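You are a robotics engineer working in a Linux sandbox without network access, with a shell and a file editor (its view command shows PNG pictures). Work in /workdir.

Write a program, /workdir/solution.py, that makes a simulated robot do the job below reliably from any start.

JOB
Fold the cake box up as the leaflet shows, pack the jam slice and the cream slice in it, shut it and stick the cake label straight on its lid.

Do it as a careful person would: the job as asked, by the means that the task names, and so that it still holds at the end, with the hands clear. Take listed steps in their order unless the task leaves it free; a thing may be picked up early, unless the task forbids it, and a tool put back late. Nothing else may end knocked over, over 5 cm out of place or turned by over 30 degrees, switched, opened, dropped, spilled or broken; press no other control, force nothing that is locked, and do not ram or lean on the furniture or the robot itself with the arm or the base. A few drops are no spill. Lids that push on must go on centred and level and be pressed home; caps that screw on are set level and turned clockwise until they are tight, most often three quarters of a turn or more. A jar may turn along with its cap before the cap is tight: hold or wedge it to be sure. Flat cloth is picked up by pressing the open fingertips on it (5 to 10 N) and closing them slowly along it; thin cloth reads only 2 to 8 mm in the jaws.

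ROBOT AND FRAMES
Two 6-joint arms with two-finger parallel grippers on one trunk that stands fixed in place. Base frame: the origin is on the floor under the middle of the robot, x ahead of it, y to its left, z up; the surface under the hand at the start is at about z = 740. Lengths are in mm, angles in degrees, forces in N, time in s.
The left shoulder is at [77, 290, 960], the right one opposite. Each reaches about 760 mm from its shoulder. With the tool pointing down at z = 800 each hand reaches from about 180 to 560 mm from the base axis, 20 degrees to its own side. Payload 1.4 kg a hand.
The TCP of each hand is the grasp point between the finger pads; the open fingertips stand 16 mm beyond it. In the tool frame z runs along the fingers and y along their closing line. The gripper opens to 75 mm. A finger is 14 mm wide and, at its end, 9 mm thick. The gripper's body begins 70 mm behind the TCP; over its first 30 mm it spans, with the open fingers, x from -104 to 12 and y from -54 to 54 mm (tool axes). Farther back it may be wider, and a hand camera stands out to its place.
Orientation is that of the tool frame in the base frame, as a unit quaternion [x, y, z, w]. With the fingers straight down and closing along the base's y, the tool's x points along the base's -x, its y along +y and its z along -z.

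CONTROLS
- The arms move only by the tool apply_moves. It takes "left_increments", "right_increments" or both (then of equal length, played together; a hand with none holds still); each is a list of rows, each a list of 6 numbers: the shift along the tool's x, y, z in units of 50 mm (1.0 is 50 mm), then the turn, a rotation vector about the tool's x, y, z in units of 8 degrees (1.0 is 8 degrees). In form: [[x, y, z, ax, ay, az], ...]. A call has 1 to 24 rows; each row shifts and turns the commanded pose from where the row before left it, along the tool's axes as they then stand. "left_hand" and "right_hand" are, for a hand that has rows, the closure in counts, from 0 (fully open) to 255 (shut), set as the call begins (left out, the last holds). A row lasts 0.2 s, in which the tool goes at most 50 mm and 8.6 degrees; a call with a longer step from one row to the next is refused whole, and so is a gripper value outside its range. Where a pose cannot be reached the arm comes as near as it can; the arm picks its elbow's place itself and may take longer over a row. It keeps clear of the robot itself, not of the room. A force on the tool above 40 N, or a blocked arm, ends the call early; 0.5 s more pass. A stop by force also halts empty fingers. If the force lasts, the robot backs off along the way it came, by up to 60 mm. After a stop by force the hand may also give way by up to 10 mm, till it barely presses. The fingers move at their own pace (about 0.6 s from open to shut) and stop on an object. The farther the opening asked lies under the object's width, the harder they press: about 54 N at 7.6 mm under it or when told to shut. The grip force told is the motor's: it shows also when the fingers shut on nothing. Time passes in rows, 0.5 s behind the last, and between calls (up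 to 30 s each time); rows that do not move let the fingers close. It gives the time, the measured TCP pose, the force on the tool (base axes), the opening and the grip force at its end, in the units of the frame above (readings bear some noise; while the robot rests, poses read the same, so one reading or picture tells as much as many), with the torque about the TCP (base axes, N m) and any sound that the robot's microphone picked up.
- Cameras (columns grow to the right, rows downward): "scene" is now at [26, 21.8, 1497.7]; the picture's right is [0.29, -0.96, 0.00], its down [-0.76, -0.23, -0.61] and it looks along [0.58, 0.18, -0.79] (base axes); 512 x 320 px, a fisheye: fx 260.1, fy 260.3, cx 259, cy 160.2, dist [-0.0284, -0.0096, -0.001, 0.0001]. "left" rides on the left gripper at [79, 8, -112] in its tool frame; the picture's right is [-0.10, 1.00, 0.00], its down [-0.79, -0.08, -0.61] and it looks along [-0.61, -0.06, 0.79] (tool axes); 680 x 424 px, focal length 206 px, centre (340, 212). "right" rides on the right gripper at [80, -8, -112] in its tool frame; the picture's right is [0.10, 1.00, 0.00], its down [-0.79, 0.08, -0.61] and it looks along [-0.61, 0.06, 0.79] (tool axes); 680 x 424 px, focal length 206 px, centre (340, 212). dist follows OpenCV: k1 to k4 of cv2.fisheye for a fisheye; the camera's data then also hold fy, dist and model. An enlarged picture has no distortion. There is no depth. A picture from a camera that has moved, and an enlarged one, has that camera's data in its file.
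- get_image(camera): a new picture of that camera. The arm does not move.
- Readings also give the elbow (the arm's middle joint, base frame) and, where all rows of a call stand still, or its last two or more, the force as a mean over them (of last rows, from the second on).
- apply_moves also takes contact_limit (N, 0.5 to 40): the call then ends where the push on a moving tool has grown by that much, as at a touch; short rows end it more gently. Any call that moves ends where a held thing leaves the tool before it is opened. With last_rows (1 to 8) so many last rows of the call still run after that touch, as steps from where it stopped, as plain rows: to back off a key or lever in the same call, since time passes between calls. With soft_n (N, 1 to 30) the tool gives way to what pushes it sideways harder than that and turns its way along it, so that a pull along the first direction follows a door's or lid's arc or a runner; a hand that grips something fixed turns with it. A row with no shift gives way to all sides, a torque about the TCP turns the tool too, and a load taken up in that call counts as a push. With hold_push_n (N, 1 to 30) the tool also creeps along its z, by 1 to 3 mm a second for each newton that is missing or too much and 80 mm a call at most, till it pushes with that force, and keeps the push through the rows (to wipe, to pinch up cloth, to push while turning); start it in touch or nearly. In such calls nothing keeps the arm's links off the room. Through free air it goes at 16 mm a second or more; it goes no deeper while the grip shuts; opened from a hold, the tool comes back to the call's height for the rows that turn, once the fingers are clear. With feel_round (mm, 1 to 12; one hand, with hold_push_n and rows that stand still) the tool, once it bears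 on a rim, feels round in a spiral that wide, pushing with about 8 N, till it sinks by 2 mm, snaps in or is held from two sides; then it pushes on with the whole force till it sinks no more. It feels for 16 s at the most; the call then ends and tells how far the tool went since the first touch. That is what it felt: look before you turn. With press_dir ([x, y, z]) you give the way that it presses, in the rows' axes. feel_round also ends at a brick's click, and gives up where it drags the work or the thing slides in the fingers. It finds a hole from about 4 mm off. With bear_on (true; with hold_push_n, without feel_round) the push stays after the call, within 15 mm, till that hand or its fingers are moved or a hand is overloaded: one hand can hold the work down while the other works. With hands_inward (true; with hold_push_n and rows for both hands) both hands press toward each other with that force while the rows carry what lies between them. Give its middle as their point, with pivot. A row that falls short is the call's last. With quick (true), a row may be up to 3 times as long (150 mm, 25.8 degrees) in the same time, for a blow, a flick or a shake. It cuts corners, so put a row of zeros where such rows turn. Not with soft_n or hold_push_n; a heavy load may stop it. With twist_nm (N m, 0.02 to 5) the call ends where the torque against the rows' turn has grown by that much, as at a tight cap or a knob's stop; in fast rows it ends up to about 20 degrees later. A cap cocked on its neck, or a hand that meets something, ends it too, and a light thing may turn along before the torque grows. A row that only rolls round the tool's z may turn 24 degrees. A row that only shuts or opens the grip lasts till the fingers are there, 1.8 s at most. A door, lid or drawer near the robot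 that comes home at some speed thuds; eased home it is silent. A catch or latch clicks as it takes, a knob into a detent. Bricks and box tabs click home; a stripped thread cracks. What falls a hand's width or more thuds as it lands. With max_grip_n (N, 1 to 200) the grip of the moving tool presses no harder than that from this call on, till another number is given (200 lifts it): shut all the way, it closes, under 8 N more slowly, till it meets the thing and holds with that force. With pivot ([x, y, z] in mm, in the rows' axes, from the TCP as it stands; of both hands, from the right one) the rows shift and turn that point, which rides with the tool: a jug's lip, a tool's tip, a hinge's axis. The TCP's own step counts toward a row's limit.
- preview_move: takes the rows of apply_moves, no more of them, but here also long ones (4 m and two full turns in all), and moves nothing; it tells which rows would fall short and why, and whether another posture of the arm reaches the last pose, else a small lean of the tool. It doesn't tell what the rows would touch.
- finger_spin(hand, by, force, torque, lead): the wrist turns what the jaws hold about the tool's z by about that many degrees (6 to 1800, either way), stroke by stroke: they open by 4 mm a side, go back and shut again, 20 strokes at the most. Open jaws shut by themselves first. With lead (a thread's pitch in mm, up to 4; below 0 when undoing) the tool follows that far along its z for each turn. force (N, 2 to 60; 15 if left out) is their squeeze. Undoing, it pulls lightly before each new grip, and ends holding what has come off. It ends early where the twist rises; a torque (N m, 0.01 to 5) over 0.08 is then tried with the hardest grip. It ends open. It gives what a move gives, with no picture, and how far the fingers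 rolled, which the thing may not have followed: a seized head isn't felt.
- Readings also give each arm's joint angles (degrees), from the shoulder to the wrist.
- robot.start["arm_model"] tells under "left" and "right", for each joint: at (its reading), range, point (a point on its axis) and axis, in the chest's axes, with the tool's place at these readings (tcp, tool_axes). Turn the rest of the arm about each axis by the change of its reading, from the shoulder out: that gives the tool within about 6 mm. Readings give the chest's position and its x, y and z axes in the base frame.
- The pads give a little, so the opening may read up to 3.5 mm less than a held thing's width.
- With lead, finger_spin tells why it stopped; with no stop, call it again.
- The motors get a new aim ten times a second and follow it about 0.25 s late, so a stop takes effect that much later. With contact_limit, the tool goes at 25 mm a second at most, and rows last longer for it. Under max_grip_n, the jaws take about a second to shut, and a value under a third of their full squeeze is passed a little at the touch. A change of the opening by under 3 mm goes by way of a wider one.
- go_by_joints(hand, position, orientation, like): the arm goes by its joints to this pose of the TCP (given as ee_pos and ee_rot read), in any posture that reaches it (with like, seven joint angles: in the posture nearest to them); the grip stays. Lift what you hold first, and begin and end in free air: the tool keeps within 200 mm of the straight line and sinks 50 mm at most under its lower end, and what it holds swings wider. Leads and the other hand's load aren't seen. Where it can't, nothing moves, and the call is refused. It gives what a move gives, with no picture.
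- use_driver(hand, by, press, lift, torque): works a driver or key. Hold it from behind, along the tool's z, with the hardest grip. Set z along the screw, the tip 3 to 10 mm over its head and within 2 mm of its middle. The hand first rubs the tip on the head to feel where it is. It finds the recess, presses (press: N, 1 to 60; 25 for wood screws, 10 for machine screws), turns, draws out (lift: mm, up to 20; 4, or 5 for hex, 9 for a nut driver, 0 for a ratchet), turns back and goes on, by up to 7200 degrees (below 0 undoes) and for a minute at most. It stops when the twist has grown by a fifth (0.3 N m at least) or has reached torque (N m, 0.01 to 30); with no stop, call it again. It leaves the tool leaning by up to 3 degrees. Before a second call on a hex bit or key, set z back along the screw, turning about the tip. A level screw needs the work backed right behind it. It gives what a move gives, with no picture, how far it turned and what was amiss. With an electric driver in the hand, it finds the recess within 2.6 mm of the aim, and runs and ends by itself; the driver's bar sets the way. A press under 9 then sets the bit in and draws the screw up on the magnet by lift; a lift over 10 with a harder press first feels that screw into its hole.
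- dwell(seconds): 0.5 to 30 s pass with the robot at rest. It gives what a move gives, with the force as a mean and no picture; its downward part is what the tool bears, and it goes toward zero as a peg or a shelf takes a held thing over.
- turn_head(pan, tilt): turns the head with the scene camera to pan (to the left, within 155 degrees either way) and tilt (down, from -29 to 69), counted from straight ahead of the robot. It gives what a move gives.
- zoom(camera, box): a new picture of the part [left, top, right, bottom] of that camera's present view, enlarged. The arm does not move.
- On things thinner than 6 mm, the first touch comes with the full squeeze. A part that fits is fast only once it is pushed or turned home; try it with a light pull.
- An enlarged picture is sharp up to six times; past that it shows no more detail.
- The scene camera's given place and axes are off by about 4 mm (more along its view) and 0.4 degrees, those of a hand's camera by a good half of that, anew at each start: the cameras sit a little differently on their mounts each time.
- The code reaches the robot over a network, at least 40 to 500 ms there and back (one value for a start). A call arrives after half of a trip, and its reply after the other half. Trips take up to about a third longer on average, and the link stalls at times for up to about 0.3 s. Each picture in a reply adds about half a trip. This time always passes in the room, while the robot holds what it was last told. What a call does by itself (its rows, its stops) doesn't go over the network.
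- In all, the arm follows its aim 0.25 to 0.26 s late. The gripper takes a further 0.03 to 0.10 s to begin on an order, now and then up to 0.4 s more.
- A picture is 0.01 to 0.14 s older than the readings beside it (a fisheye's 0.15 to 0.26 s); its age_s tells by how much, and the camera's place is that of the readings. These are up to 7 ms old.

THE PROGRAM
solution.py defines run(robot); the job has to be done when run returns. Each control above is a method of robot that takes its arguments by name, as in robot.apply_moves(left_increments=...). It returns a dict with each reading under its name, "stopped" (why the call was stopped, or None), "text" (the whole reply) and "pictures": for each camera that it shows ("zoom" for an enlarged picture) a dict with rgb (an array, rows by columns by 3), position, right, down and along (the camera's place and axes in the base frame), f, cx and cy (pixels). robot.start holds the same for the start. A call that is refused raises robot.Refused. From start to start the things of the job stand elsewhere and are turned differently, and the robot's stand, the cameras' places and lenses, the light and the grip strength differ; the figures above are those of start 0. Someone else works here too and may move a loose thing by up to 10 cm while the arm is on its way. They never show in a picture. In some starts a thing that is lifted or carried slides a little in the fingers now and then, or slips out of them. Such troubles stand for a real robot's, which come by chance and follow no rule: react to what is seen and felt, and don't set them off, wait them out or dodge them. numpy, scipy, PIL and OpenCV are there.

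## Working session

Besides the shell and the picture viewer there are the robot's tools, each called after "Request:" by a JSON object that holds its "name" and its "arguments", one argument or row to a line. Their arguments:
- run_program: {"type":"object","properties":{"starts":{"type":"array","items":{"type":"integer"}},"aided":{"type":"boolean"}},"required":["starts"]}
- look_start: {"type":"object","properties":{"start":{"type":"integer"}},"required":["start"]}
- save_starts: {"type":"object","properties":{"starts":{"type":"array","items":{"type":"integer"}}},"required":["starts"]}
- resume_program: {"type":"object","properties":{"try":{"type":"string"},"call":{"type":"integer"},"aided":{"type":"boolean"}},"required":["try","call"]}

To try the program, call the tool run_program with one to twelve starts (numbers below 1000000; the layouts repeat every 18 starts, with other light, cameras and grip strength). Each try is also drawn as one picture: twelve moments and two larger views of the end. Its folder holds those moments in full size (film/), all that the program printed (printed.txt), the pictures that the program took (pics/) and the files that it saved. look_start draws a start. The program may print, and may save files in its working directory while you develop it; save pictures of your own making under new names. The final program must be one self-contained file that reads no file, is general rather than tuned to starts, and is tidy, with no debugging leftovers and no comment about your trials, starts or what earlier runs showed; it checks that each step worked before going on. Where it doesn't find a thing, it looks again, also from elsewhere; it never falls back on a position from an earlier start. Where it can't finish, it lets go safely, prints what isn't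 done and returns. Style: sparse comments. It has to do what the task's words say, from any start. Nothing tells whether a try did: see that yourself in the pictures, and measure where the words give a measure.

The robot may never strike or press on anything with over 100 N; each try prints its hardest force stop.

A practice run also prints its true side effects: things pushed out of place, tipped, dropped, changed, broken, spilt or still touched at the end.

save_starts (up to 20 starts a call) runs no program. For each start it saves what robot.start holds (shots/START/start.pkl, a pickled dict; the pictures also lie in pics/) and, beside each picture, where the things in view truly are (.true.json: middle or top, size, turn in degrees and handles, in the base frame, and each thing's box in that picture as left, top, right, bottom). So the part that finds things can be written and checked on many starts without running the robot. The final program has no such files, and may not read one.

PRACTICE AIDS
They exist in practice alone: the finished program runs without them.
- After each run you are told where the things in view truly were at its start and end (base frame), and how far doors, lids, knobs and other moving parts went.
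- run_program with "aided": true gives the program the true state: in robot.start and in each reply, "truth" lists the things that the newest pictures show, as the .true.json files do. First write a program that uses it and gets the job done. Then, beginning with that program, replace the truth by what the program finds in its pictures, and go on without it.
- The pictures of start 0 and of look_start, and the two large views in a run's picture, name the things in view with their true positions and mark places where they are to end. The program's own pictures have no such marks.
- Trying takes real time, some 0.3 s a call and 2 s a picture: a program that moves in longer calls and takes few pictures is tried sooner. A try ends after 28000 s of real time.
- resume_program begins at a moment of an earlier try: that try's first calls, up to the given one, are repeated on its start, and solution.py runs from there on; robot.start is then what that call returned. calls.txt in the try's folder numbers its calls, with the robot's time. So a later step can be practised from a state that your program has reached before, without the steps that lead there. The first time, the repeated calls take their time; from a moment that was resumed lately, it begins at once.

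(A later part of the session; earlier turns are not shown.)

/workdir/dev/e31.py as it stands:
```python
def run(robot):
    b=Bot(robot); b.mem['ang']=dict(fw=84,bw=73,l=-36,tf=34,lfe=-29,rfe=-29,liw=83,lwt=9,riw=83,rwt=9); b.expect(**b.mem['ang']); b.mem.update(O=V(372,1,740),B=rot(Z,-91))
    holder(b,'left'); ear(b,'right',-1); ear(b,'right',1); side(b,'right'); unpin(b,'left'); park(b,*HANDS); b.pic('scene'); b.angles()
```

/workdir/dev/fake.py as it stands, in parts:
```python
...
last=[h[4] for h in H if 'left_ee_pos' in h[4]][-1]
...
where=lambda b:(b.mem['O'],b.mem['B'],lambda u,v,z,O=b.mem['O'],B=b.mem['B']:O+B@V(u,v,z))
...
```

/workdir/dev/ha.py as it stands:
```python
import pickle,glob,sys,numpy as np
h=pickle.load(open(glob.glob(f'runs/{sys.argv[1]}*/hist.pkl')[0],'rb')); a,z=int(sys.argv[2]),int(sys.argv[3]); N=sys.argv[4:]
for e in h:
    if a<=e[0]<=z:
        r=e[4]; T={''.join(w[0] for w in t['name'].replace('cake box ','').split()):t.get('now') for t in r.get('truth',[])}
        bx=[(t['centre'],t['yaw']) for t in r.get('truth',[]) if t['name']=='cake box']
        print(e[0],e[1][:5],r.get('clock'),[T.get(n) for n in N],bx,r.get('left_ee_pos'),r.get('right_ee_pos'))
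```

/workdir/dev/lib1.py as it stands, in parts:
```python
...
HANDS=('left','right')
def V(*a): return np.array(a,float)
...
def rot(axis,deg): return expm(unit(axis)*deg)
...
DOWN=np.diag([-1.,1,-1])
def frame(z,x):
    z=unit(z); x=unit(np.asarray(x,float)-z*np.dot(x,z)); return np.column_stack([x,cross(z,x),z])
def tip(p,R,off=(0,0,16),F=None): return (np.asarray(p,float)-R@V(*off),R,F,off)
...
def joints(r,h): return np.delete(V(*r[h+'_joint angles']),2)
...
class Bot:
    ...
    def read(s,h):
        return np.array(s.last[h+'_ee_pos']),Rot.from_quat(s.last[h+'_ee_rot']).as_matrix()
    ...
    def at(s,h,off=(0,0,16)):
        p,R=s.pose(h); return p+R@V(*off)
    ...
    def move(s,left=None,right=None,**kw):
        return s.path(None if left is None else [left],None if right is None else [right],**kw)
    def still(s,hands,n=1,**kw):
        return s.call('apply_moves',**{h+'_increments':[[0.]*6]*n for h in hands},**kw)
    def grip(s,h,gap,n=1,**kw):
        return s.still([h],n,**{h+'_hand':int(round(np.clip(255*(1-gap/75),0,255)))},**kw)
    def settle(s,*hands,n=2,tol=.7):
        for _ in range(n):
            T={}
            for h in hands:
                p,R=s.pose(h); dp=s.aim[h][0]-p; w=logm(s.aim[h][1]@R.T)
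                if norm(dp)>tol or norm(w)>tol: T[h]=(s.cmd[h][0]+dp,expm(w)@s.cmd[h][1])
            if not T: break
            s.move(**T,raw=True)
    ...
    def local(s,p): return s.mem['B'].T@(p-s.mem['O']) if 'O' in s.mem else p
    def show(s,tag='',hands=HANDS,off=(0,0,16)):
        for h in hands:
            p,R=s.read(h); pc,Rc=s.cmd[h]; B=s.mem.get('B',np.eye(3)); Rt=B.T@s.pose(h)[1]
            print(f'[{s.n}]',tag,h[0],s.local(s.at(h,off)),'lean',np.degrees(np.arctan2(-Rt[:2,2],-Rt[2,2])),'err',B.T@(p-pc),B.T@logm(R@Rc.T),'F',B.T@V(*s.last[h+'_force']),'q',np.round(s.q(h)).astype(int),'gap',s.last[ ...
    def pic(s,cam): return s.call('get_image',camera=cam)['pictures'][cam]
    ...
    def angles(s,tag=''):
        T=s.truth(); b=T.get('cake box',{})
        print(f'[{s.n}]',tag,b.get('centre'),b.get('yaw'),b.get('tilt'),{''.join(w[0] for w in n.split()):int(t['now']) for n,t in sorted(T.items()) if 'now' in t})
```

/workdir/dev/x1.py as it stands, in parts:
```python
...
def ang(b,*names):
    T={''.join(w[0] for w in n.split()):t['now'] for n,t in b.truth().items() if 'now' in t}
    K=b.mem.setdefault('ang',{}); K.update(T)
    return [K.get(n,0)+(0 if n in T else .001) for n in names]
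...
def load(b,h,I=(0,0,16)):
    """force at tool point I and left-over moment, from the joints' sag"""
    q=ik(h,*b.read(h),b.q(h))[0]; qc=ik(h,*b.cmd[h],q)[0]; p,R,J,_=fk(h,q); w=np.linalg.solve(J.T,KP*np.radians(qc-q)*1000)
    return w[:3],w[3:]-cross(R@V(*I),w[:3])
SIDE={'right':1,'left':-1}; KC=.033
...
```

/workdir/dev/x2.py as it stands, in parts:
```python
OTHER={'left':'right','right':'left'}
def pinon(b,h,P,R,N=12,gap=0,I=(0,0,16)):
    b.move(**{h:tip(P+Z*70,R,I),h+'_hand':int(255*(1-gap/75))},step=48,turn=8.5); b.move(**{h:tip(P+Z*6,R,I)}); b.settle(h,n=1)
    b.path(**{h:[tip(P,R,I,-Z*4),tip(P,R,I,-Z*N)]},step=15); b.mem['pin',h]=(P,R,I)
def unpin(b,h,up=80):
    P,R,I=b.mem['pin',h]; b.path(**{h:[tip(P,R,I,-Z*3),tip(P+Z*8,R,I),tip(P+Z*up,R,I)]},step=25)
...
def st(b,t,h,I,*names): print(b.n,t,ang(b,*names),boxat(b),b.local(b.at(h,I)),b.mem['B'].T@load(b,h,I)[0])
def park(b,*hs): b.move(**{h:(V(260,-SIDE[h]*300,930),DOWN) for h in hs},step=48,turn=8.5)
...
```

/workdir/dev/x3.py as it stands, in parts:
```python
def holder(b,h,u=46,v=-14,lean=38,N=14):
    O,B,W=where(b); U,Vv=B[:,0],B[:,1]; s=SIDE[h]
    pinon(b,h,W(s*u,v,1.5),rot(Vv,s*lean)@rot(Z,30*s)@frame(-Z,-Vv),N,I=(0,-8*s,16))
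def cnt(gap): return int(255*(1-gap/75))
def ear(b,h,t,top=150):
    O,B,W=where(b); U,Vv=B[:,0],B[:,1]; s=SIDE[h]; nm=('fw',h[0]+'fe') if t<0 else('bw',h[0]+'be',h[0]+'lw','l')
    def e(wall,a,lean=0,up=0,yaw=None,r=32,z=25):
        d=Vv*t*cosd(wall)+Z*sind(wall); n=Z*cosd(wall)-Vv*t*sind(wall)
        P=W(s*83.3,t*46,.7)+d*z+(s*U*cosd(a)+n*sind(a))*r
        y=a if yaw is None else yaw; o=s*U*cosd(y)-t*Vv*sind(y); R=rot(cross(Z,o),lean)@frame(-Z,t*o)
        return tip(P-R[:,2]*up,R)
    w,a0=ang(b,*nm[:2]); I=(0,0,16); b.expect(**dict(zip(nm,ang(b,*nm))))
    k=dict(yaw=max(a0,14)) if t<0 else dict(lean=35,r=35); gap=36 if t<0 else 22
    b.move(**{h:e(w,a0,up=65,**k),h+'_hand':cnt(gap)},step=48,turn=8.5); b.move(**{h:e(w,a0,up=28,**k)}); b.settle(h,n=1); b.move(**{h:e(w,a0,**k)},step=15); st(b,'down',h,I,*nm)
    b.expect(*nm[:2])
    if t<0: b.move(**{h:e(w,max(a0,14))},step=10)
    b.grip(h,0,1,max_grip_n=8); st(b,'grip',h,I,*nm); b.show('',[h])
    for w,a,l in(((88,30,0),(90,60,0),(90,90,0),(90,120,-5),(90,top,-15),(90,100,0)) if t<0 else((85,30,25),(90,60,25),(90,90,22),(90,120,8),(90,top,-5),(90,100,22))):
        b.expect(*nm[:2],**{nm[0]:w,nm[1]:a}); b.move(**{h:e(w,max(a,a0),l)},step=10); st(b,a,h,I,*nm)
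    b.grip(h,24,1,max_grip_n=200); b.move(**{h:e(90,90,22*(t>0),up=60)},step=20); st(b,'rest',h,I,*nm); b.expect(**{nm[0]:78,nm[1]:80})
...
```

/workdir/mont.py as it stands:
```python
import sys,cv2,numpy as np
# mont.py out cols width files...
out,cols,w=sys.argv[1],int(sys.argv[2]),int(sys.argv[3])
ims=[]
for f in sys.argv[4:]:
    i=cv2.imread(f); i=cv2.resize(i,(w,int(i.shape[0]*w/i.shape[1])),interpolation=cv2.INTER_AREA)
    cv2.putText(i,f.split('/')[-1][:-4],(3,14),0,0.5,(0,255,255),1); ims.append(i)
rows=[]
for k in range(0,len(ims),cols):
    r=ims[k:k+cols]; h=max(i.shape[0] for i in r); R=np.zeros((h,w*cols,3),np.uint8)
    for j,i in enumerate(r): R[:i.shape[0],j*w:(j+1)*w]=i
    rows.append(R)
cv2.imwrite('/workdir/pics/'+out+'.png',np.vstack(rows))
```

```bash
cd /workdir && python3 - <<'E'
import pickle,glob,numpy as np
exec(open('dev/lib1.py').read())
h=pickle.load(open(glob.glob('runs/046*/hist.pkl')[0],'rb'))
for e in h:
    r=e[4]
    if 'left_ee_pos' in r:
        print(e[0],*[(r[k+'_force'],r[k+'_moment'],V(*r[k+'_ee_pos'])-e[3][k][0],np.round(joints(r,k)).astype(int).tolist()) for k in HANDS][:1],r['right_force'])
E
python3 mont.py m 2 500 runs/046_start3/film/1[01]*.png
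```

```text
158 ([-7.4, 2.7, 2.2], [0.15, 0.0, -0.03], array([-0.2,  1.8,  2.1]), [26, 27, 112, 20, 56, 1]) [2.1, 0.9, 0.4]
159 ([3.2, -1.8, -0.5], [0.08, 0.1, 0.1], array([1.2, 1. , 4.6]), [26, 36, 115, 8, 56, 1]) [2.5, -0.2, 0.3]
160 ([-0.8, -0.1, 1.8], [0.09, 0.04, -0.02], array([ 0.1, -0.1,  2.2]), [26, 38, 115, 7, 56, 1]) [2.3, 0.6, 0.4]
161 ([-0.9, 0.6, 15.0], [0.09, 0.04, 0.0], array([ 20.7, -30.8,  36.9]), [26, 38, 116, 6, 56, 1]) [2.1, 0.6, -0.1]
162 ([-1.0, 0.0, 14.2], [0.08, -0.03, 0.01], array([ 20.9, -30.7,  37. ]), [26, 38, 116, 6, 56, 1]) [-5.1, -3.5, 0.6]
163 ([-1.0, 0.8, 13.9], [-0.02, 0.05, -0.02], array([ 20.7, -31. ,  37. ]), [26, 38, 116, 6, 56, 1]) [0.1, -0.2, 2.3]
164 ([-1.4, 0.1, 13.9], [0.03, -0.04, -0.03], array([ 20.7, -31. ,  37. ]), [26, 38, 116, 6, 56, 1]) [0.8, 0.8, -0.2]
165 ([-2.3, 1.0, 14.4], [0.0, -0.02, 0.01], array([ 20.7, -30.9,  37. ]), [26, 38, 116, 6, 56, 1]) [0.4, -1.0, 2.0]
166 ([-1.8, 0.5, 14.0], [0.01, -0.03, 0.01], array([ 20.7, -31. ,  37. ]), [26, 38, 116, 6, 56, 1]) [-2.6, -0.4, 0.4]
167 ([-0.8, 0.9, 12.9], [0.02, -0.02, -0.01], array([ 20.7, -31. ,  37. ]), [26, 38, 116, 6, 56, 1]) [1.7, 1.3, 0.4]
168 ([0.5, 0.8, 0.9], [-0.08, 0.07, 0.0], array([ 23.6, -36.4,  45.8]), [26, 38, 115, 6, 54, 2]) [2.9, 0.4, -1.1]
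```

View /workdir/runs/046_start3/film.png

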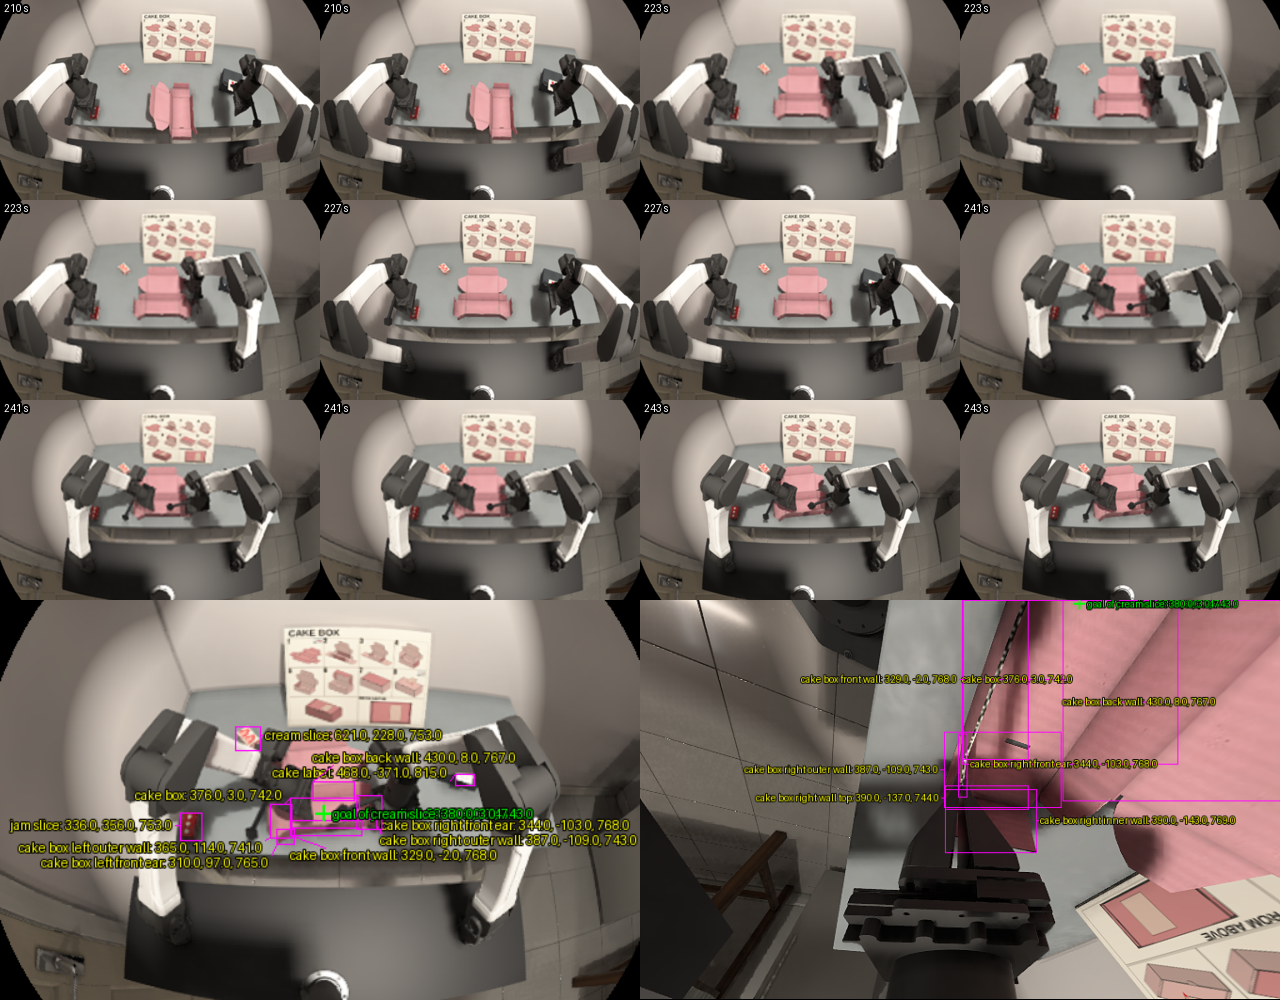

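```bash
cd /workdir && python3 - <<'E'
s=open('dev/x3.py').read()
s=s.replace("((88,30,0),(90,60,0)","((86,20,0),(87,25,0),(88,30,0),(90,45,0),(90,60,0)")
s=s.replace("step=10); st(b,a,h,I,*nm)","step=10); st(b,(a,b.last[OTHER[h]+'_force']),h,I,*nm)")
open('dev/x3.py','w').write(s)
E
./res.sh 045 157 dev/lib1.py dev/card.py dev/x1.py dev/x2.py dev/x3.py dev/e31.py
```

```text
(no output)
```

Request:
{"name": "resume_program", "arguments": {
  "try": "045_start3",
  "call": 157,
  "aided": true
}}

```text
start 3: the program crashed; ended at 243 s after 12 calls; force stops 1, the hardest at 40 N; side effects: bx box right front ear is still touched; picture: runs/047_start3/film.png
truly, at the start (base frame, mm): cake box middle [407.0, -41.0, 741.0], turned -89.0 degrees; jam slice middle [354.0, 199.0, 753.0], turned -63.0 degrees; cake box inside top [411.0, -41.0, 742.0], turned -89.0 degrees; cream slice middle [621.0, 228.0, 753.0], turned -139.0 degrees; cake label middle [468.0, -371.0, 815.0], turned -108.0 degrees; cake box right front ear middle [339.0, -145.0, 741.0], turned to -0.0 degrees (shut 90.0, open 0.0); cake box left front ear middle [335.0, 61.0, 741.0], turned to -0.0 degrees (shut 90.0, open 0.0); cake box right outer wall middle [409.0, -153.0, 741.0], turned to -0.0 degrees (shut 90.0, open 0.0); cake box right wall top middle [409.0, -181.0, 741.0], turned to -0.0 degrees (shut 90.0, open 0.0); cake box front wall middle [335.0, -42.0, 741.0], turned to 0.0 degrees (shut 90.0, open 0.0); cake box right inner wall middle [410.0, -209.0, 741.0], turned to -0.0 degrees (shut 90.0, open 0.0); cake box left outer wall middle [405.0, 71.0, 741.0], turned to -0.0 degrees (shut 90.0, open 0.0); cake box left wall top middle [405.0, 99.0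, 741.0], turned to -0.0 degrees (shut 90.0, open 0.0); cake box left inner wall middle [404.0, 127.0, 741.0], turned to -0.0 degrees (shut 90.0, open 0.0); cake box right back ear middle [479.0, -143.0, 741.0], turned to 0.0 degrees (shut 90.0, open 0.0); cake box left back ear middle [475.0, 63.0, 741.0], turned to 0.0 degrees (shut 90.0, open 0.0)
truly, at the end (base frame, mm): cake box middle [377.0, 4.0, 741.0], turned -83.0 degrees; jam slice middle [336.0, 356.0, 753.0], turned -1.0 degrees; cake box inside top [381.0, 5.0, 742.0], turned -83.0 degrees; cream slice middle [621.0, 228.0, 753.0], turned -139.0 degrees; cake label middle [468.0, -371.0, 815.0], turned -108.0 degrees; cake box right front ear middle [348.0, -103.0, 766.0], turned to 13.1 degrees (shut 90.0, open 0.0); cake box right inner wall middle [396.0, -141.0, 767.0], turned to 75.8 degrees (shut 90.0, open 0.0); cake box front wall middle [330.0, -2.0, 767.0], turned to 87.1 degrees (shut 90.0, open 0.0); cake box right outer wall middle [392.0, -107.0, 742.0], turned to -0.4 degrees (shut 90.0, open 0.0); cake box right wall top middle [395.0, -135.0, 742.0], turned to 6.1 degrees (shut 90.0, open 0.0); cake box left front ear middle [308.0, 97.0, 765.0], turned to -28.9 degrees (shut 90.0, open 0.0); cake box left outer wall middle [362.0, 115.0, 741.0], turned to 1.0 degrees (shut 90.0, open 0.0); cake box back wall middle [431.0, 11.0, 766.0], turned to 71.5 degrees (shut 90.0, open 0.0); cake box left back ear middle [417.0, 113.0, 764.0], turned to -0.8 degrees (shut 90.0, open 0.0); cake box left inner wall middle [359.0, 144.0, 768.0], turned to 83.6 degrees (shut 90.0, open 0.0); cake box right back ear middle [444.0, -91.0, 765.0], turned to -0.8 degrees (shut 90.0, open 0.0)
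truly, parts that move: cake box right front ear turns from 90 (shut) to 0 (open) degrees: -0 at the start, -28.7 to 13.1 on the way, 13.1 at the end; cake box left front ear turns from 90 (shut) to 0 (open) degrees: -0 at the start, -29 to -0 on the way, -28.9 at the end; cake box right outer wall turns from 90 (shut) to 0 (open) degrees: -0 at the start, -0.4 to 0.3 on the way, -0.4 at the end; cake box right wall top turns from 90 (shut) to 0 (open) degrees: -0 at the start, -0 to 6.8 on the way, 6.1 at the end; cake box front wall turns from 90 (shut) to 0 (open) degrees: 0 at the start, 0 to 87.1 on the way, 87.1 at the end; cake box right inner wall turns from 90 (shut) to 0 (open) degrees: -0 at the start, -0 to 82.5 on the way, 75.8 at the end; cake box left outer wall turns from 90 (shut) to 0 (open) degrees: -0 at the start, -0 to 1 on the way, 1 at the end; cake box left wall top turns from 90 (shut) to 0 (open) degrees: -0 at the start, -0 to 9 on the way, 9 at the end
165 down [83.6, -28.7] ([372.0, 1.0, 741.0], -91.0, 0) [109.9 -62.5  25.4] [ 2.  -2.2 -1. ]
167 grip [84.4, 8.5] ([372.0, 2.0, 741.0], -90.0, 0) [114.2 -43.8  26.5] [ 0.7  0.8 -0.4]
[167]  r [114.2 -43.8  26.5] lean [-0.1  0.5] err [-0.3 -2.6  0.1] [-0.5 -0.1 -0. ] F [ 0.2 -0.3  1.8] q [ 27  26 122  34  89 108] gap 3.0 10.0
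168 (20, [-0.5, 0.7, 14.0]) [82.7, 9.3] ([374.0, 2.0, 741.0], -87.0, 0) [114.4 -37.3  26.6] [-1.4  5.5 -0.7]
  [169] ['stopped in row 1 (left hand): the force on the tool passed its limit at 40 N (the readings are from after the stop); the commanded pose is now the measured one']
Traceback (most recent call last):
  File "solution.py", line 270, in run
    holder(b,'left'); ear(b,'right',-1); ear(b,'right',1); side(b,'right'); unpin(b,'left'); park(b,*HANDS); b.pic('scene'); b.angles()
                      ~~~^^^^^^^^^^^^^^
  File "solution.py", line 252, in ear
    b.expect(*nm[:2],**{nm[0]:w,nm[1]:a}); b.move(**{h:e(w,max(a,a0),l)},step=10); st(b,(a,b.last[OTHER[h]+'_force']),h,I,*nm)
                                           ~~~~~~^^^^^^^^^^^^^^^^^^^^^^^^^^^^^^^^
  File "solution.py", line 110, in move
    return s.path(None if left is None else [left],None if right is None else [right],**kw)
           ~~~~~~^^^^^^^^^^^^^^^^^^^^^^^^^^^^^^^^^^^^^^^^^^^^^^^^^^^^^^^^^^^^^^^^^^^^^^^^^^
  File "solution.py", line 106, in path
    s.call('apply_moves',**{h+'_increments':r[i:i+24] for h,r in rows.items()},**kw)
    ~~~~~~^^^^^^^^^^^^^^^^^^^^^^^^^^^^^^^^^^^^^^^^^^^^^^^^^^^^^^^^^^^^^^^^^^^^^^^^^^
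  File "solution.py", line 68, in call
    if s.strict and name=='apply_moves' and (r['stopped'] or 'out of reach' in r['text']): raise RuntimeError('cut short')
                                                                                           ^^^^^^^^^^^^^^^^^^^^^^^^^^^^^^^
RuntimeError: cut short
```

```bash
cd /workdir && python3 - <<'E'
s=open('dev/x3.py').read()
s=s.replace("((86,20,0),(87,25,0),(88,30,0),(90,45,0),(90,60,0)","((88,30,0),(90,60,0)").replace("(90,120,-5),(90,top,-15)","(90,120,0),(90,top,-4)")
s=s.replace("st(b,(a,b.last[OTHER[h]+'_force']),h","st(b,a,h")
a=s.index("def holder"); z=s.index("def cnt")
s=s[:a]+'''def holder(b,h,u=45,v=-22,lean=22,N=8):
    O,B,W=where(b); U,Vv=B[:,0],B[:,1]; s=SIDE[h]
    pinon(b,h,W(s*u,v,1.5),rot(Vv,s*lean)@rot(U,5)@frame(-Z,-Vv),N,I=(0,-8*s,16))
def clamp(b,h,u=140.5,z=24,gap=36,v=-8,N=3):
    O,B,W=where(b); U,Vv=B[:,0],B[:,1]; s=SIDE[h]; R=frame(-Z,-Vv); P=W(s*u,v,z)
    b.move(**{h:tip(P+Z*65,R),h+'_hand':cnt(gap)},step=48,turn=8.5); b.move(**{h:tip(P+Z*36,R)}); b.settle(h,n=1); b.move(**{h:tip(P,R)},step=15)
    b.grip(h,0,1,max_grip_n=25); b.move(**{h:tip(P,R,F=-Z*N)}); b.mem['clamp',h]=(P,R,gap)
def unclamp(b,h):
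    P,R,gap=b.mem['clamp',h]; b.move(**{h:tip(P,R)}); b.grip(h,gap,1,max_grip_n=200); b.move(**{h:tip(P+Z*70,R)})
'''+s[z:]
open('dev/x3.py','w').write(s)
s=open('dev/e31.py').read()
s=s.replace("holder(b,'left'); ear(b,'right',-1); ear(b,'right',1);","clamp(b,'left'); ear(b,'right',-1); ear(b,'right',1); unclamp(b,'left'); b.move(right=(V(330,-200,900),DOWN)); holder(b,'left');")
open('dev/e31.py','w').write(s)
E
./res.sh 045 157 dev/lib1.py dev/card.py dev/x1.py dev/x2.py dev/x3.py dev/e31.py; python3 dev/fake.py 045 157 2>&1 | grep -v "{'r>" | cut -c1-250
```

```text
161 ['run:3', 'clamp:-33'] {'l>liw': (-2, 'up9', 0)}
187 ['run:3', 'unclamp:-31'] {'l>liw': (-2, 'up9', 0)}
dry run done
```

Request:
{"name": "resume_program", "arguments": {
  "try": "045_start3",
  "call": 157,
  "aided": true
}}

```text
start 3: the program ran to its end; ended at 317 s after 66 calls; force stops 0; side effects: none; picture: runs/048_start3/film.png
truly, at the start (base frame, mm): cake box middle [407.0, -41.0, 741.0], turned -89.0 degrees; jam slice middle [354.0, 199.0, 753.0], turned -63.0 degrees; cake box inside top [411.0, -41.0, 742.0], turned -89.0 degrees; cream slice middle [621.0, 228.0, 753.0], turned -139.0 degrees; cake label middle [468.0, -371.0, 815.0], turned -108.0 degrees; cake box right front ear middle [339.0, -145.0, 741.0], turned to -0.0 degrees (shut 90.0, open 0.0); cake box left front ear middle [335.0, 61.0, 741.0], turned to -0.0 degrees (shut 90.0, open 0.0); cake box right outer wall middle [409.0, -153.0, 741.0], turned to -0.0 degrees (shut 90.0, open 0.0); cake box right wall top middle [409.0, -181.0, 741.0], turned to -0.0 degrees (shut 90.0, open 0.0); cake box front wall middle [335.0, -42.0, 741.0], turned to 0.0 degrees (shut 90.0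, open 0.0); cake box right inner wall middle [410.0, -209.0, 741.0], turned to -0.0 degrees (shut 90.0, open 0.0); cake box left outer wall middle [405.0, 71.0, 741.0], turned to -0.0 degrees (shut 90.0, open 0.0); cake box left wall top middle [405.0, 99.0, 741.0], turned to -0.0 degrees (shut 90.0, open 0.0); cake box left inner wall middle [404.0, 127.0, 741.0], turned to -0.0 degrees (shut 90.0, open 0.0); cake box right back ear middle [479.0, -143.0, 741.0], turned to 0.0 degrees (shut 90.0, open 0.0); cake box left back ear middle [475.0, 63.0, 741.0], turned to 0.0 degrees (shut 90.0, open 0.0)
truly, at the end (base frame, mm): cake box middle [370.0, -12.0, 743.0], turned -90.0 degrees; jam slice middle [336.0, 356.0, 753.0], turned -1.0 degrees; cake box inside top [374.0, -13.0, 744.0], turned -90.0 degrees; cream slice middle [621.0, 228.0, 753.0], turned -139.0 degrees; cake label middle [468.0, -371.0, 815.0], turned -108.0 degrees; cake box right wall top middle [370.0, -133.0, 783.0], turned to 24.6 degrees (shut 90.0, open 0.0); cake box left inner wall middle [371.0, 131.0, 767.0], turned to 83.5 degrees (shut 90.0, open 0.0); cake box right inner wall middle [370.0, -110.0, 795.0], turned to 83.6 degrees (shut 90.0, open 0.0); cake box left front ear middle [313.0, 88.0, 767.0], turned to -28.4 degrees (shut 90.0, open 0.0); cake box right front ear middle [340.0, -99.0, 767.0], turned to 81.3 degrees (shut 90.0, open 0.0); cake box right outer wall middle [370.0, -115.0, 761.0], turned to 50.2 degrees (shut 90.0, open 0.0); cake box left wall top middle [371.0, 128.0, 741.0], turned to 7.9 degrees (shut 90.0, open 0.0); cake box left outer wall middle [371.0, 99.0, 743.0], turned to -4.4 degrees (shut 90.0, open 0.0); cake box right back ear middle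 [407.0, -102.0, 770.0], turned to 74.7 degrees (shut 90.0, open 0.0); cake box left back ear middle [425.0, 90.0, 767.0], turned to -0.7 degrees (shut 90.0, open 0.0); label feeder middle [513.0, -386.0, 777.0], turned -108.0 degrees
truly, parts that move: cake box right front ear turns from 90 (shut) to 0 (open) degrees: -0 at the start, -28.7 to 148.3 on the way, 81.3 at the end; cake box left front ear turns from 90 (shut) to 0 (open) degrees: -0 at the start, -29 to -0 on the way, -28.4 at the end; cake box right outer wall turns from 90 (shut) to 0 (open) degrees: -0 at the start, -0.1 to 90.5 on the way, 50.2 at the end; cake box right wall top turns from 90 (shut) to 0 (open) degrees: -0 at the start, -0 to 54 on the way, 24.6 at the end; cake box front wall turns from 90 (shut) to 0 (open) degrees: 0 at the start, 0 to 90.1 on the way, 83.5 at the end; cake box right inner wall turns from 90 (shut) to 0 (open) degrees: -0 at the start, -0 to 133.2 on the way, 83.6 at the end; cake box left outer wall turns from 90 (shut) to 0 (open) degrees: -0 at the start, -38.1 to 0.1 on the way, -4.4 at the end; cake box left wall top turns from 90 (shut) to 0 (open) degrees: -0 at the start, -0 to 9 on the way, 7.9 at the end
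2 8 [83.0, 74.0, 75.4, 74.6, 0.7, 9.3, 86.5] ([369.0, -20.0, 741.0], -92.0, 0) [138.1   0.1   3.2] [-4.8 -0.6  2.6]
203 20 [83.0, 74.0, 75.4, 74.6, 11.4, 9.9, 86.5] ([369.0, -20.0, 741.0], -92.0, 0) [136.1  -0.3  13.7] [-5.8  2.7  2.1]
204 35 [83.0, 74.0, 75.4, 74.6, 21.6, 10.0, 86.5] ([369.0, -20.0, 741.0], -92.0, 0) [133.1  -0.2  23.4] [-4.2 -1.3  2.2]
205 50 [83.0, 74.0, 75.4, 74.6, 32.4, 10.0, 86.5] ([369.0, -20.0, 741.0], -92.0, 0) [128.5  -0.4  32.9] [-4.1  0.4  1.7]
206 65 [81.1, 74.0, 77.2, 74.6, 44.2, 10.0, 84.9] ([369.0, -20.0, 741.0], -92.0, 0) [121.2  -0.8  41.8] [-5.4  3.2 -0.9]
207 78 [80.8, 74.0, 77.5, 74.6, 45.7, 10.0, 84.7] ([369.0, -20.0, 741.0], -92.0, 0) [119.8  -0.6  42.7] [-0.2 -5.6 -1.5]
208 88 [80.2, 74.0, 78.3, 74.6, 48.9, 10.0, 83.5] ([369.0, -20.0, 741.0], -92.0, 0) [117.2  -0.3  44.5] [-3.3 -4.3 -5.4]
209 tilt [79.3, 70.3, 83.1, 79.3, 65.7, 9.1, 83.2] ([370.0, -11.0, 741.0], -90.0, 0) [96.4 18.1 53.1] [-8.   0.3 -9.4]
210 (43, 45, 58) [79.3, 69.4, 87.5, 86.2, 82.3, 9.0, 82.9] ([370.0, -11.0, 741.0], -90.0, 0) [83.3 10.3 50.3] [ 0.5 -2.9 -2.6]
211 (43, 45, 40) [79.3, 69.4, 86.8, 85.1, 79.7, 8.8, 82.8] ([370.0, -11.0, 741.0], -90.0, 0) [85.5  2.3 45.1] [ 0.8  1.4 -1.4]
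212 (42, 20, 40) [79.3, 69.3, 84.6, 81.3, 71.1, 10.1, 99.9] ([370.0, -11.0, 741.0], -90.0, 0) [89.1  0.6 42.7] [-1.5 -1.5 -0.9]
213 (42, 0, 40) [82.5, 69.1, 118.2, 86.7, 83.5, 9.0, 103.0] ([370.0, -11.0, 741.0], -90.0, 0) [81.7  1.  47.8] [ 0.2 -0.1 -3.1]
214 (28, 0, 28) [83.7, 69.1, 89.1, 88.7, 88.3, 13.6, 126.4] ([370.0, -11.0, 741.0], -90.0, 0) [78.9  2.7 31.4] [ 3.4 -2.2 -1.4]
215 (18, 0, 16) [83.6, 69.0, 90.0, 89.9, 90.4, 25.3, 133.2] ([370.0, -11.0, 741.0], -90.0, 0) [76.6  3.2 26.4] [ 4.9 -1.7 -4.3]
216 shut [83.7, 69.1, 89.8, 89.9, 90.5, 52.4, 126.5] ([370.0, -11.0, 741.0], -90.0, 0) [73.8  3.6 23.4] [ 6.4 -5.1 -2.3]
[216]  r [73.8  3.6 23.4] lean [  1.3 -12.7] err [-9.2  3.5  5.4] [0.7 1.1 0.7] F [-3.8  0.2  3.5] q [ 32  33 110  27  95  37] gap 5.6 21.9
217 press [83.7, 69.1, 89.8, 89.9, 90.4, 53.7, 125.7] ([370.0, -12.0, 741.0], -90.0, 0) [74.3  2.9 22.4] [  6.3  -4.3 -13. ]
219 open [83.6, 69.1, 89.4, 89.3, 89.8, 40.4, 123.4] ([370.0, -12.0, 741.0], -90.0, 0) [76.1  3.3 20.7] [ 6.1 -5.9 -1.5]
220 rest [83.5, 69.0, 81.4, 74.7, 50.4, 24.6, 83.7] ([370.0, -12.0, 741.0], -90.0, 0) [80.8 -3.2 84.8] [ 2.3 -0.9  2.6]
[223]  [370.0, -12.0, 743.0] -90.0 1 {'lbe': 0, 'lfe': -28, 'liw': 83, 'low': -4, 'lwt': 7, 'rbe': 74, 'rfe': 81, 'riw': 83, 'row': 50, 'rwt': 24}
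```

```bash
cd /workdir && head -c 2900 runs/048_start3/printed.txt | cut -c1-150
```

```text
167 down [83.6, -28.7] ([372.0, -2.0, 741.0], -91.0, 0) [110.1 -64.   26.3] [ 0.8 -0.  -2.1]
169 grip [89.0, 12.8] ([372.0, -2.0, 741.0], -91.0, 0) [112.6 -41.2  27.5] [ 1.6  2.2 -1. ]
[169]  r [112.6 -41.2  27.5] lean [-0.1 -0.3] err [-1.7 -0.2  1.1] [ 0.3 -0.2 -0.4] F [-0.3  0.6  0.4] q [ 26  26 122  33  89 108] gap 0.9 21.7
170 30 [89.1, 29.5] ([372.0, -2.0, 741.0], -91.0, 0) [110.4 -32.9  27.2] [-1.6  6.2 -1. ]
171 60 [89.7, 58.4] ([373.0, -2.0, 742.0], -90.0, 0) [ 99.  -20.1  27.2] [-1.7  2.9 -0.8]
172 90 [89.9, 88.2] ([373.0, -2.0, 741.0], -90.0, 0) [ 83.1 -15.8  27.6] [-2.   3.8 -0.9]
173 120 [89.8, 118.2] ([373.0, -2.0, 741.0], -90.0, 0) [ 67.7 -20.2  27.9] [-1.8  2.7 -1. ]
174 150 [88.0, 148.3] ([373.0, -2.0, 744.0], -90.0, 2) [ 56.6 -31.5  29.7] [ 6.3 -6.  -2.4]
175 100 [90.1, 100.0] ([373.0, -3.0, 741.0], -90.0, 0) [ 77.6 -16.3  27.8] [ 0.2  1.6 -1.1]
177 rest [83.1, 75.6] ([373.0, -3.0, 741.0], -90.0, 0) [ 83.1 -15.6  80.8] [ 1.8 -1.9  2. ]
181 down [73.001, -0.8, -1.5, -36.299] ([372.0, -3.0, 741.0], -90.0, 0) [120.1  53.9  24.5] [-1.3 -5.4 -0. ]
182 grip [73.001, -9.2, -1.7, -36.299] ([373.0, -3.0, 743.0], -90.0, 1) [119.8  56.3  25. ] [-0.8 -4.1  0.1]
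[182]  r [119.8  56.3  25. ] lean [35.1  0.3] err [1.6 2.5 0.5] [ 0.1  0.1 -0.3] F [-0.1  1.   0.5] q [ 16  37 106  28  56 -67] gap 3.3 5.6
183 30 [73.001, 21.0, -1.5, -36.299] ([373.0, -3.0, 742.0], -90.0, 1) [116.4  35.1  29.5] [-0.4 -3.7 -2.3]
184 60 [73.001, 60.2, -1.5, -36.299] ([377.0, -3.0, 741.0], -89.0, 0) [100.   16.9  28.9] [-1.5 -0.8 -3.2]
185 90 [73.001, 90.2, -1.5, -36.299] ([377.0, -3.0, 741.0], -89.0, 0) [81.9 13.4 31. ] [-1.2  1.1 -3.6]
186 120 [78.2, 119.9, -1.5, -36.299] ([377.0, -3.0, 748.0], -89.0, 4) [65.4 21.9 36. ] [-1.8  4.9 -4.4]
187 150 [81.3, 146.2, -1.5, -49.5] ([377.0, -4.0, 755.0], -89.0, 9) [54.  31.8 37. ] [ 0.6  2.6 -5.4]
188 100 [92.5, 102.6, -1.499, -49.499] ([378.0, -5.0, 745.0], -89.0, 3) [76.3 11.2 27.9] [ 1.2 -3.  -2.4]
190 rest [92.501, 74.8, -1.5, -49.499] ([377.0, -5.0, 745.0], -90.0, 3) [81.  -6.4 81.2] [ 6.5 -6.1 -0.7]
201 down [83.0, 74.0, 75.4, 74.6, 0.0, 7.5, 86.5] ([369.0, -20.0, 741.0], -92.0, 0) [137.4  -0.6   1.5] [-5.9  0.  -5.3]
202 8 [83.0, 74.0, 75.4, 74.6, 0.7, 9.3, 86.5] ([369.0, -20.0, 741.0], -92.0, 0) [138.1   0.1   3.2] [-4.8 -0.6  2.6]
203 20 [83.0, 74.0, 75.4, 74.6, 11.4, 9.9, 86.5] ([369.0, -20.0, 741.0], -92.0, 0) [136.1  -0.3  13.7] [-5.8  2.7  2.1]
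204 35 [83.0, 74.0, 75.4, 74.6, 21.6, 10.0, 86.5] ([369.0, -20.0, 741.0], -92.0, 0) [133.1  -0.2  23.4] [-4.2 -1.3  2.2]
205 50 [83.0, 74.0, 75.4, 74.6, 32.4, 10.0, 86.5] ([369.0, -20.0, 741.0], -92.0, 0) [128.5  -0.4  32.9] [-4.1  0.4  1.7]
206 65 [81.1, 74.0, 77.2, 74.6, 44.2, 10.0, 84.9] ([369.0, -20.0, 741.0], -92.0, 0) [121.2  -0.8  41.8] [-5.4  3.2 -0.9]
207 78 [80.8, 74.0, 77.5, 74.6, 45.7, 10.0, 84.7] ([369.0, -20.0, 741.0], -92.0, 0) [119.8  -0.6  42.7] [-0.2 -5.6 -1
```

```bash
cd /workdir; python3 dev/ha.py 039 36 72 low lwt liw row rwt riw | cut -d'[' -f1,2 | cut -c1-80; grep -n "" runs/031*/printed.txt | cut -c1-140 | head -30
```

```text
36 apply 56.8 [-0.0, None, None, -0.0, -0.0, -0.0] 
37 apply 57.5 [-0.0, None, None, -0.0, -0.0, -0.0] 
38 apply 58.7 [0.0, None, None, 0.0, -0.0, -0.0] 
39 apply 60.3 [0.0, -0.0, -0.0, 0.0, -0.0, -0.0] 
40 apply 61.3 [0.0, -0.0, -0.0, 0.0, -0.0, -0.0] 
41 apply 62.0 [0.0, -0.0, -0.0, 0.0, -0.0, -0.0] 
42 apply 62.8 [0.0, -0.0, -0.0, 0.0, -0.0, -0.0] 
43 apply 65.4 [0.0, -0.0, -0.0, 0.0, -0.0, -0.0] 
44 apply 68.1 [-0.0, 14.9, 16.1, 0.0, -0.0, -0.0] 
45 apply 68.9 [-0.0, 14.9, 25.5, 0.0, -0.0, -0.0] 
46 apply 69.6 [-0.1, 13.1, 35.6, 0.0, -0.0, -0.0] 
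47 apply 70.8 [0.0, 10.5, 82.0, 0.0, -0.0, None] 
48 apply 71.8 [0.5, 10.1, 110.1, 0.0, -0.0, None] 
49 apply 73.0 [-0.0, 9.3, 137.6, 0.0, -0.0, None] 
50 apply 74.6 [-0.2, 24.2, 155.8, 0.0, -0.0, None] 
51 apply 77.2 [1.0, 9.1, 83.9, 0.0, -0.0, -0.0] 
52 apply 78.9 [1.0, 9.1, 83.9, 0.0, -0.0, None] 
53 apply 80.1 [1.0, 9.1, 83.9, 0.0, -0.0, None] 
54 apply 81.1 [1.0, 9.1, 83.9, 0.0, -0.0, None] 
55 apply 81.9 [1.0, 9.1, 83.9, 0.0, -0.0, None] 
56 apply 83.5 [1.0, 9.1, 83.9, 0.0, -0.0, None] 
57 apply 84.8 [1.0, 9.1, 83.9, 0.0, -0.0, -0.0] 
58 apply 85.8 [1.0, 9.1, 83.9, 0.0, -0.0, -0.0] 
59 apply 86.6 [1.0, 9.1, 83.9, 0.0, -0.0, -0.0] 
60 apply 87.3 [1.0, 9.1, 83.9, 0.0, -0.0, -0.0] 
61 apply 89.5 [0.8, 9.1, 83.9, -0.0, 0.0, 0.1] 
62 apply 92.1 [0.8, 9.1, 83.9, -0.0, 15.8, 18.8] 
63 apply 92.9 [0.8, 9.1, 83.9, -0.0, 16.8, 25.6] 
64 apply 93.7 [0.8, 9.1, 83.9, -0.1, 15.8, 36.1] 
65 apply 94.9 [0.8, 9.1, 83.9, 0.4, 15.7, 72.5] 
66 apply 95.8 [0.8, 9.1, 83.9, -0.0, 14.0, 101.8] 
67 apply 97.0 [0.8, 9.1, 83.9, -0.0, 13.0, 129.5] 
68 apply 98.6 [0.8, 9.1, 83.9, -0.2, 24.2, 155.8] 
69 apply 101.0 [0.8, 9.1, 83.9, 1.0, 8.8, 82.6] 
70 apply 102.8 [0.8, 9.1, 83.9, 1.0, 8.8, 82.5] 
71 apply 105.0 [None, None, None, 1.0, 8.8, 82.5] 
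72 apply 106.0 [None, None, None, 1.0, 8.8, 82.5] 
1:[30] hold l [-41.9  -4.5  -1.6] lean [-27.4   0.6] err [80.  50.  50.8] [  9.3 -17.2  -1.1] F [-1.9 -2.9 24.3] q [ 46  34 119   7  72 -36]
2:([313.0, -47.0, 741.0], -83.0, 0)
3:[35] pad 5 r [193.2   0.8  -0.1] lean [ 2.4 -0.2] err [22.  -1.6  4.2] [-0.2 -5.7  0.4] F [ 5.4 -0.8  3.4] q [ 17  33 118  29  88   9] gap
4:     4 [193.4   0.8   1.9] [0.8, -0.0, -0.0]
5:     9 [193.1   0.8   6.2] [1.6, 1.6, 1.4]
6:     14 [192.5   0.9  12.1] [0.4, 5.6, 5.5]
7:   rest [0.1, 0.4, 0.5] ([313.0, -47.0, 741.0], -83.0, 0)
8:[44] pad 8 r [192.3   0.8  -0.3] lean [ 2.7 -0.2] err [34.4 -3.   2. ] [-0.4 -8.6  0.1] F [ 7.5 -0.4  5.2] q [ 17  33 118  29  88  10] gap
9:     4 [192.5   1.    0.6] [0.3, 0.4, 0.5]
10:     9 [192.1   1.    6.1] [1.9, 1.7, 1.6]
11:     14 [190.9   1.   12.5] [-0.0, 6.6, 7.3]
12:   rest [0.2, 0.7, 0.8] ([314.0, -47.0, 741.0], -83.0, 0)
13:[53] pad 12 r [191.3   0.1  -0.4] lean [ 3.  -0.1] err [51.1 -5.1 -1.8] [ -0.6 -12.7   0. ] F [11.8 -0.4  5. ] q [ 17  33 118  29  88  10
14:     4 [190.9   0.4   1.1] [0.1, 1.3, 1.3]
15:     9 [190.3   0.3   6.4] [-0.0, 4.0, 4.5]
16:     14 [189.3   0.2  12.4] [-0.0, 6.9, 8.3]
17:   rest [0.2, 0.7, 0.8] ([314.0, -47.0, 741.0], -83.0, 0)
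18:[62] back 5 r [194.    2.3  -0.5] lean [-2.6 -0.6] err [18.6  3.5  5.9] [ 0.7 -4.3  0.4] F [ 5.3 -0.2  4.6] q [  9  32 119  28  94   1] g
19:     4 [193.9   2.6   1.4] [0.0, 1.5, 1.5]
20:     9 [193.2   2.    6.3] [0.2, 4.0, 3.9]
21:     14 [192.1   2.   11.5] [-0.0, 7.1, 7.1]
22:   rest [0.2, 0.7, 0.8] ([314.0, -47.0, 741.0], -83.0, 0)
23:[71] back 8 r [192.8   1.2  -0.5] lean [-2.3 -0.4] err [30.3  2.6  5.1] [ 0.6 -7.1  0.3] F [8.3 1.8 4.5] q [  9  32 119  29  93   1] gap 
24:     4 [192.6   1.    2. ] [-0.0, 1.8, 2.0]
25:     9 [191.2   0.8   7.4] [-0.0, 4.7, 4.9]
26:     14 [189.8   1.5  13.8] [-0.0, 8.0, 8.8]
27:   rest [0.1, 0.7, 0.8] ([314.0, -47.0, 741.0], -83.0, 0)
28:[80] back 12 r [191.6   1.1  -0.6] lean [-2.1 -0.3] err [46.1  3.2  3.4] [  0.8 -11.2   0.6] F [11.2  2.2  3.8] q [  9  32 119  29  93   
29:     4 [191.4   1.    3.3] [-0.0, 2.4, 2.9]
30:     9 [188.9   1.    8.6] [-0.0, 5.1, 6.0]
```

```bash
cd /workdir && cat > dev/e32.py <<'E'
def run(robot):
    b=Bot(robot); h='right'; s=1; b.still([h]); O,B,W=where(b); U,Vv=B[:,0],B[:,1]; nm=('fw','bw','rfe','rbe','row','rwt','riw'); I=(0,0,16)
    def f(z,lean=0,N=0,du=0): return tip(W(s*(83.3+du),0,z),rot(Vv,s*lean)@rot(U,12)@frame(-Z,-Vv),F=-Z*N)
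    b.move(right=f(24),right_hand=255,max_grip_n=12,hold=3); st(b,'12N',h,I,*nm); b.show('',[h])
    for N in(15,22,28):
        b.move(right=f(20,0,N),step=12,hold=1); st(b,N,h,I,*nm); b.show('',[h])
        if ang(b,'rwt')[0]>80 or b.local(b.at(h))[2]<12: break
    if ang(b,'rwt')[0]<80:
        b.move(right=f(20)); b.move(right=f(38),right_hand=cnt(9),hold=1); b.move(right=f(38,18,0,-4),right_hand=255,hold=3); st(b,'tilt',h,I,*nm); b.show('',[h])
        for p in((36,18,12,-4),(34,18,22,-4),(30,8,22,-3),(26,0,22)):
            b.move(right=f(*p),step=12,hold=1); st(b,p,h,I,*nm); b.show('',[h])
    z=b.local(b.at(h))[2]; b.move(right=f(z)); b.grip(h,24,1,max_grip_n=200); st(b,'open',h,I,*nm); b.move(right=f(90),step=20); st(b,'rest',h,I,*nm)
    unpin(b,'left'); park(b,*HANDS); b.pic('scene'); b.angles()
E
./res.sh 048 216 dev/lib1.py dev/card.py dev/x1.py dev/x2.py dev/x3.py dev/e32.py; python3 dev/fake.py 048 216 2>&1 | grep -v "{'r>" | cut -c1-250
```

```text
dry run done
```

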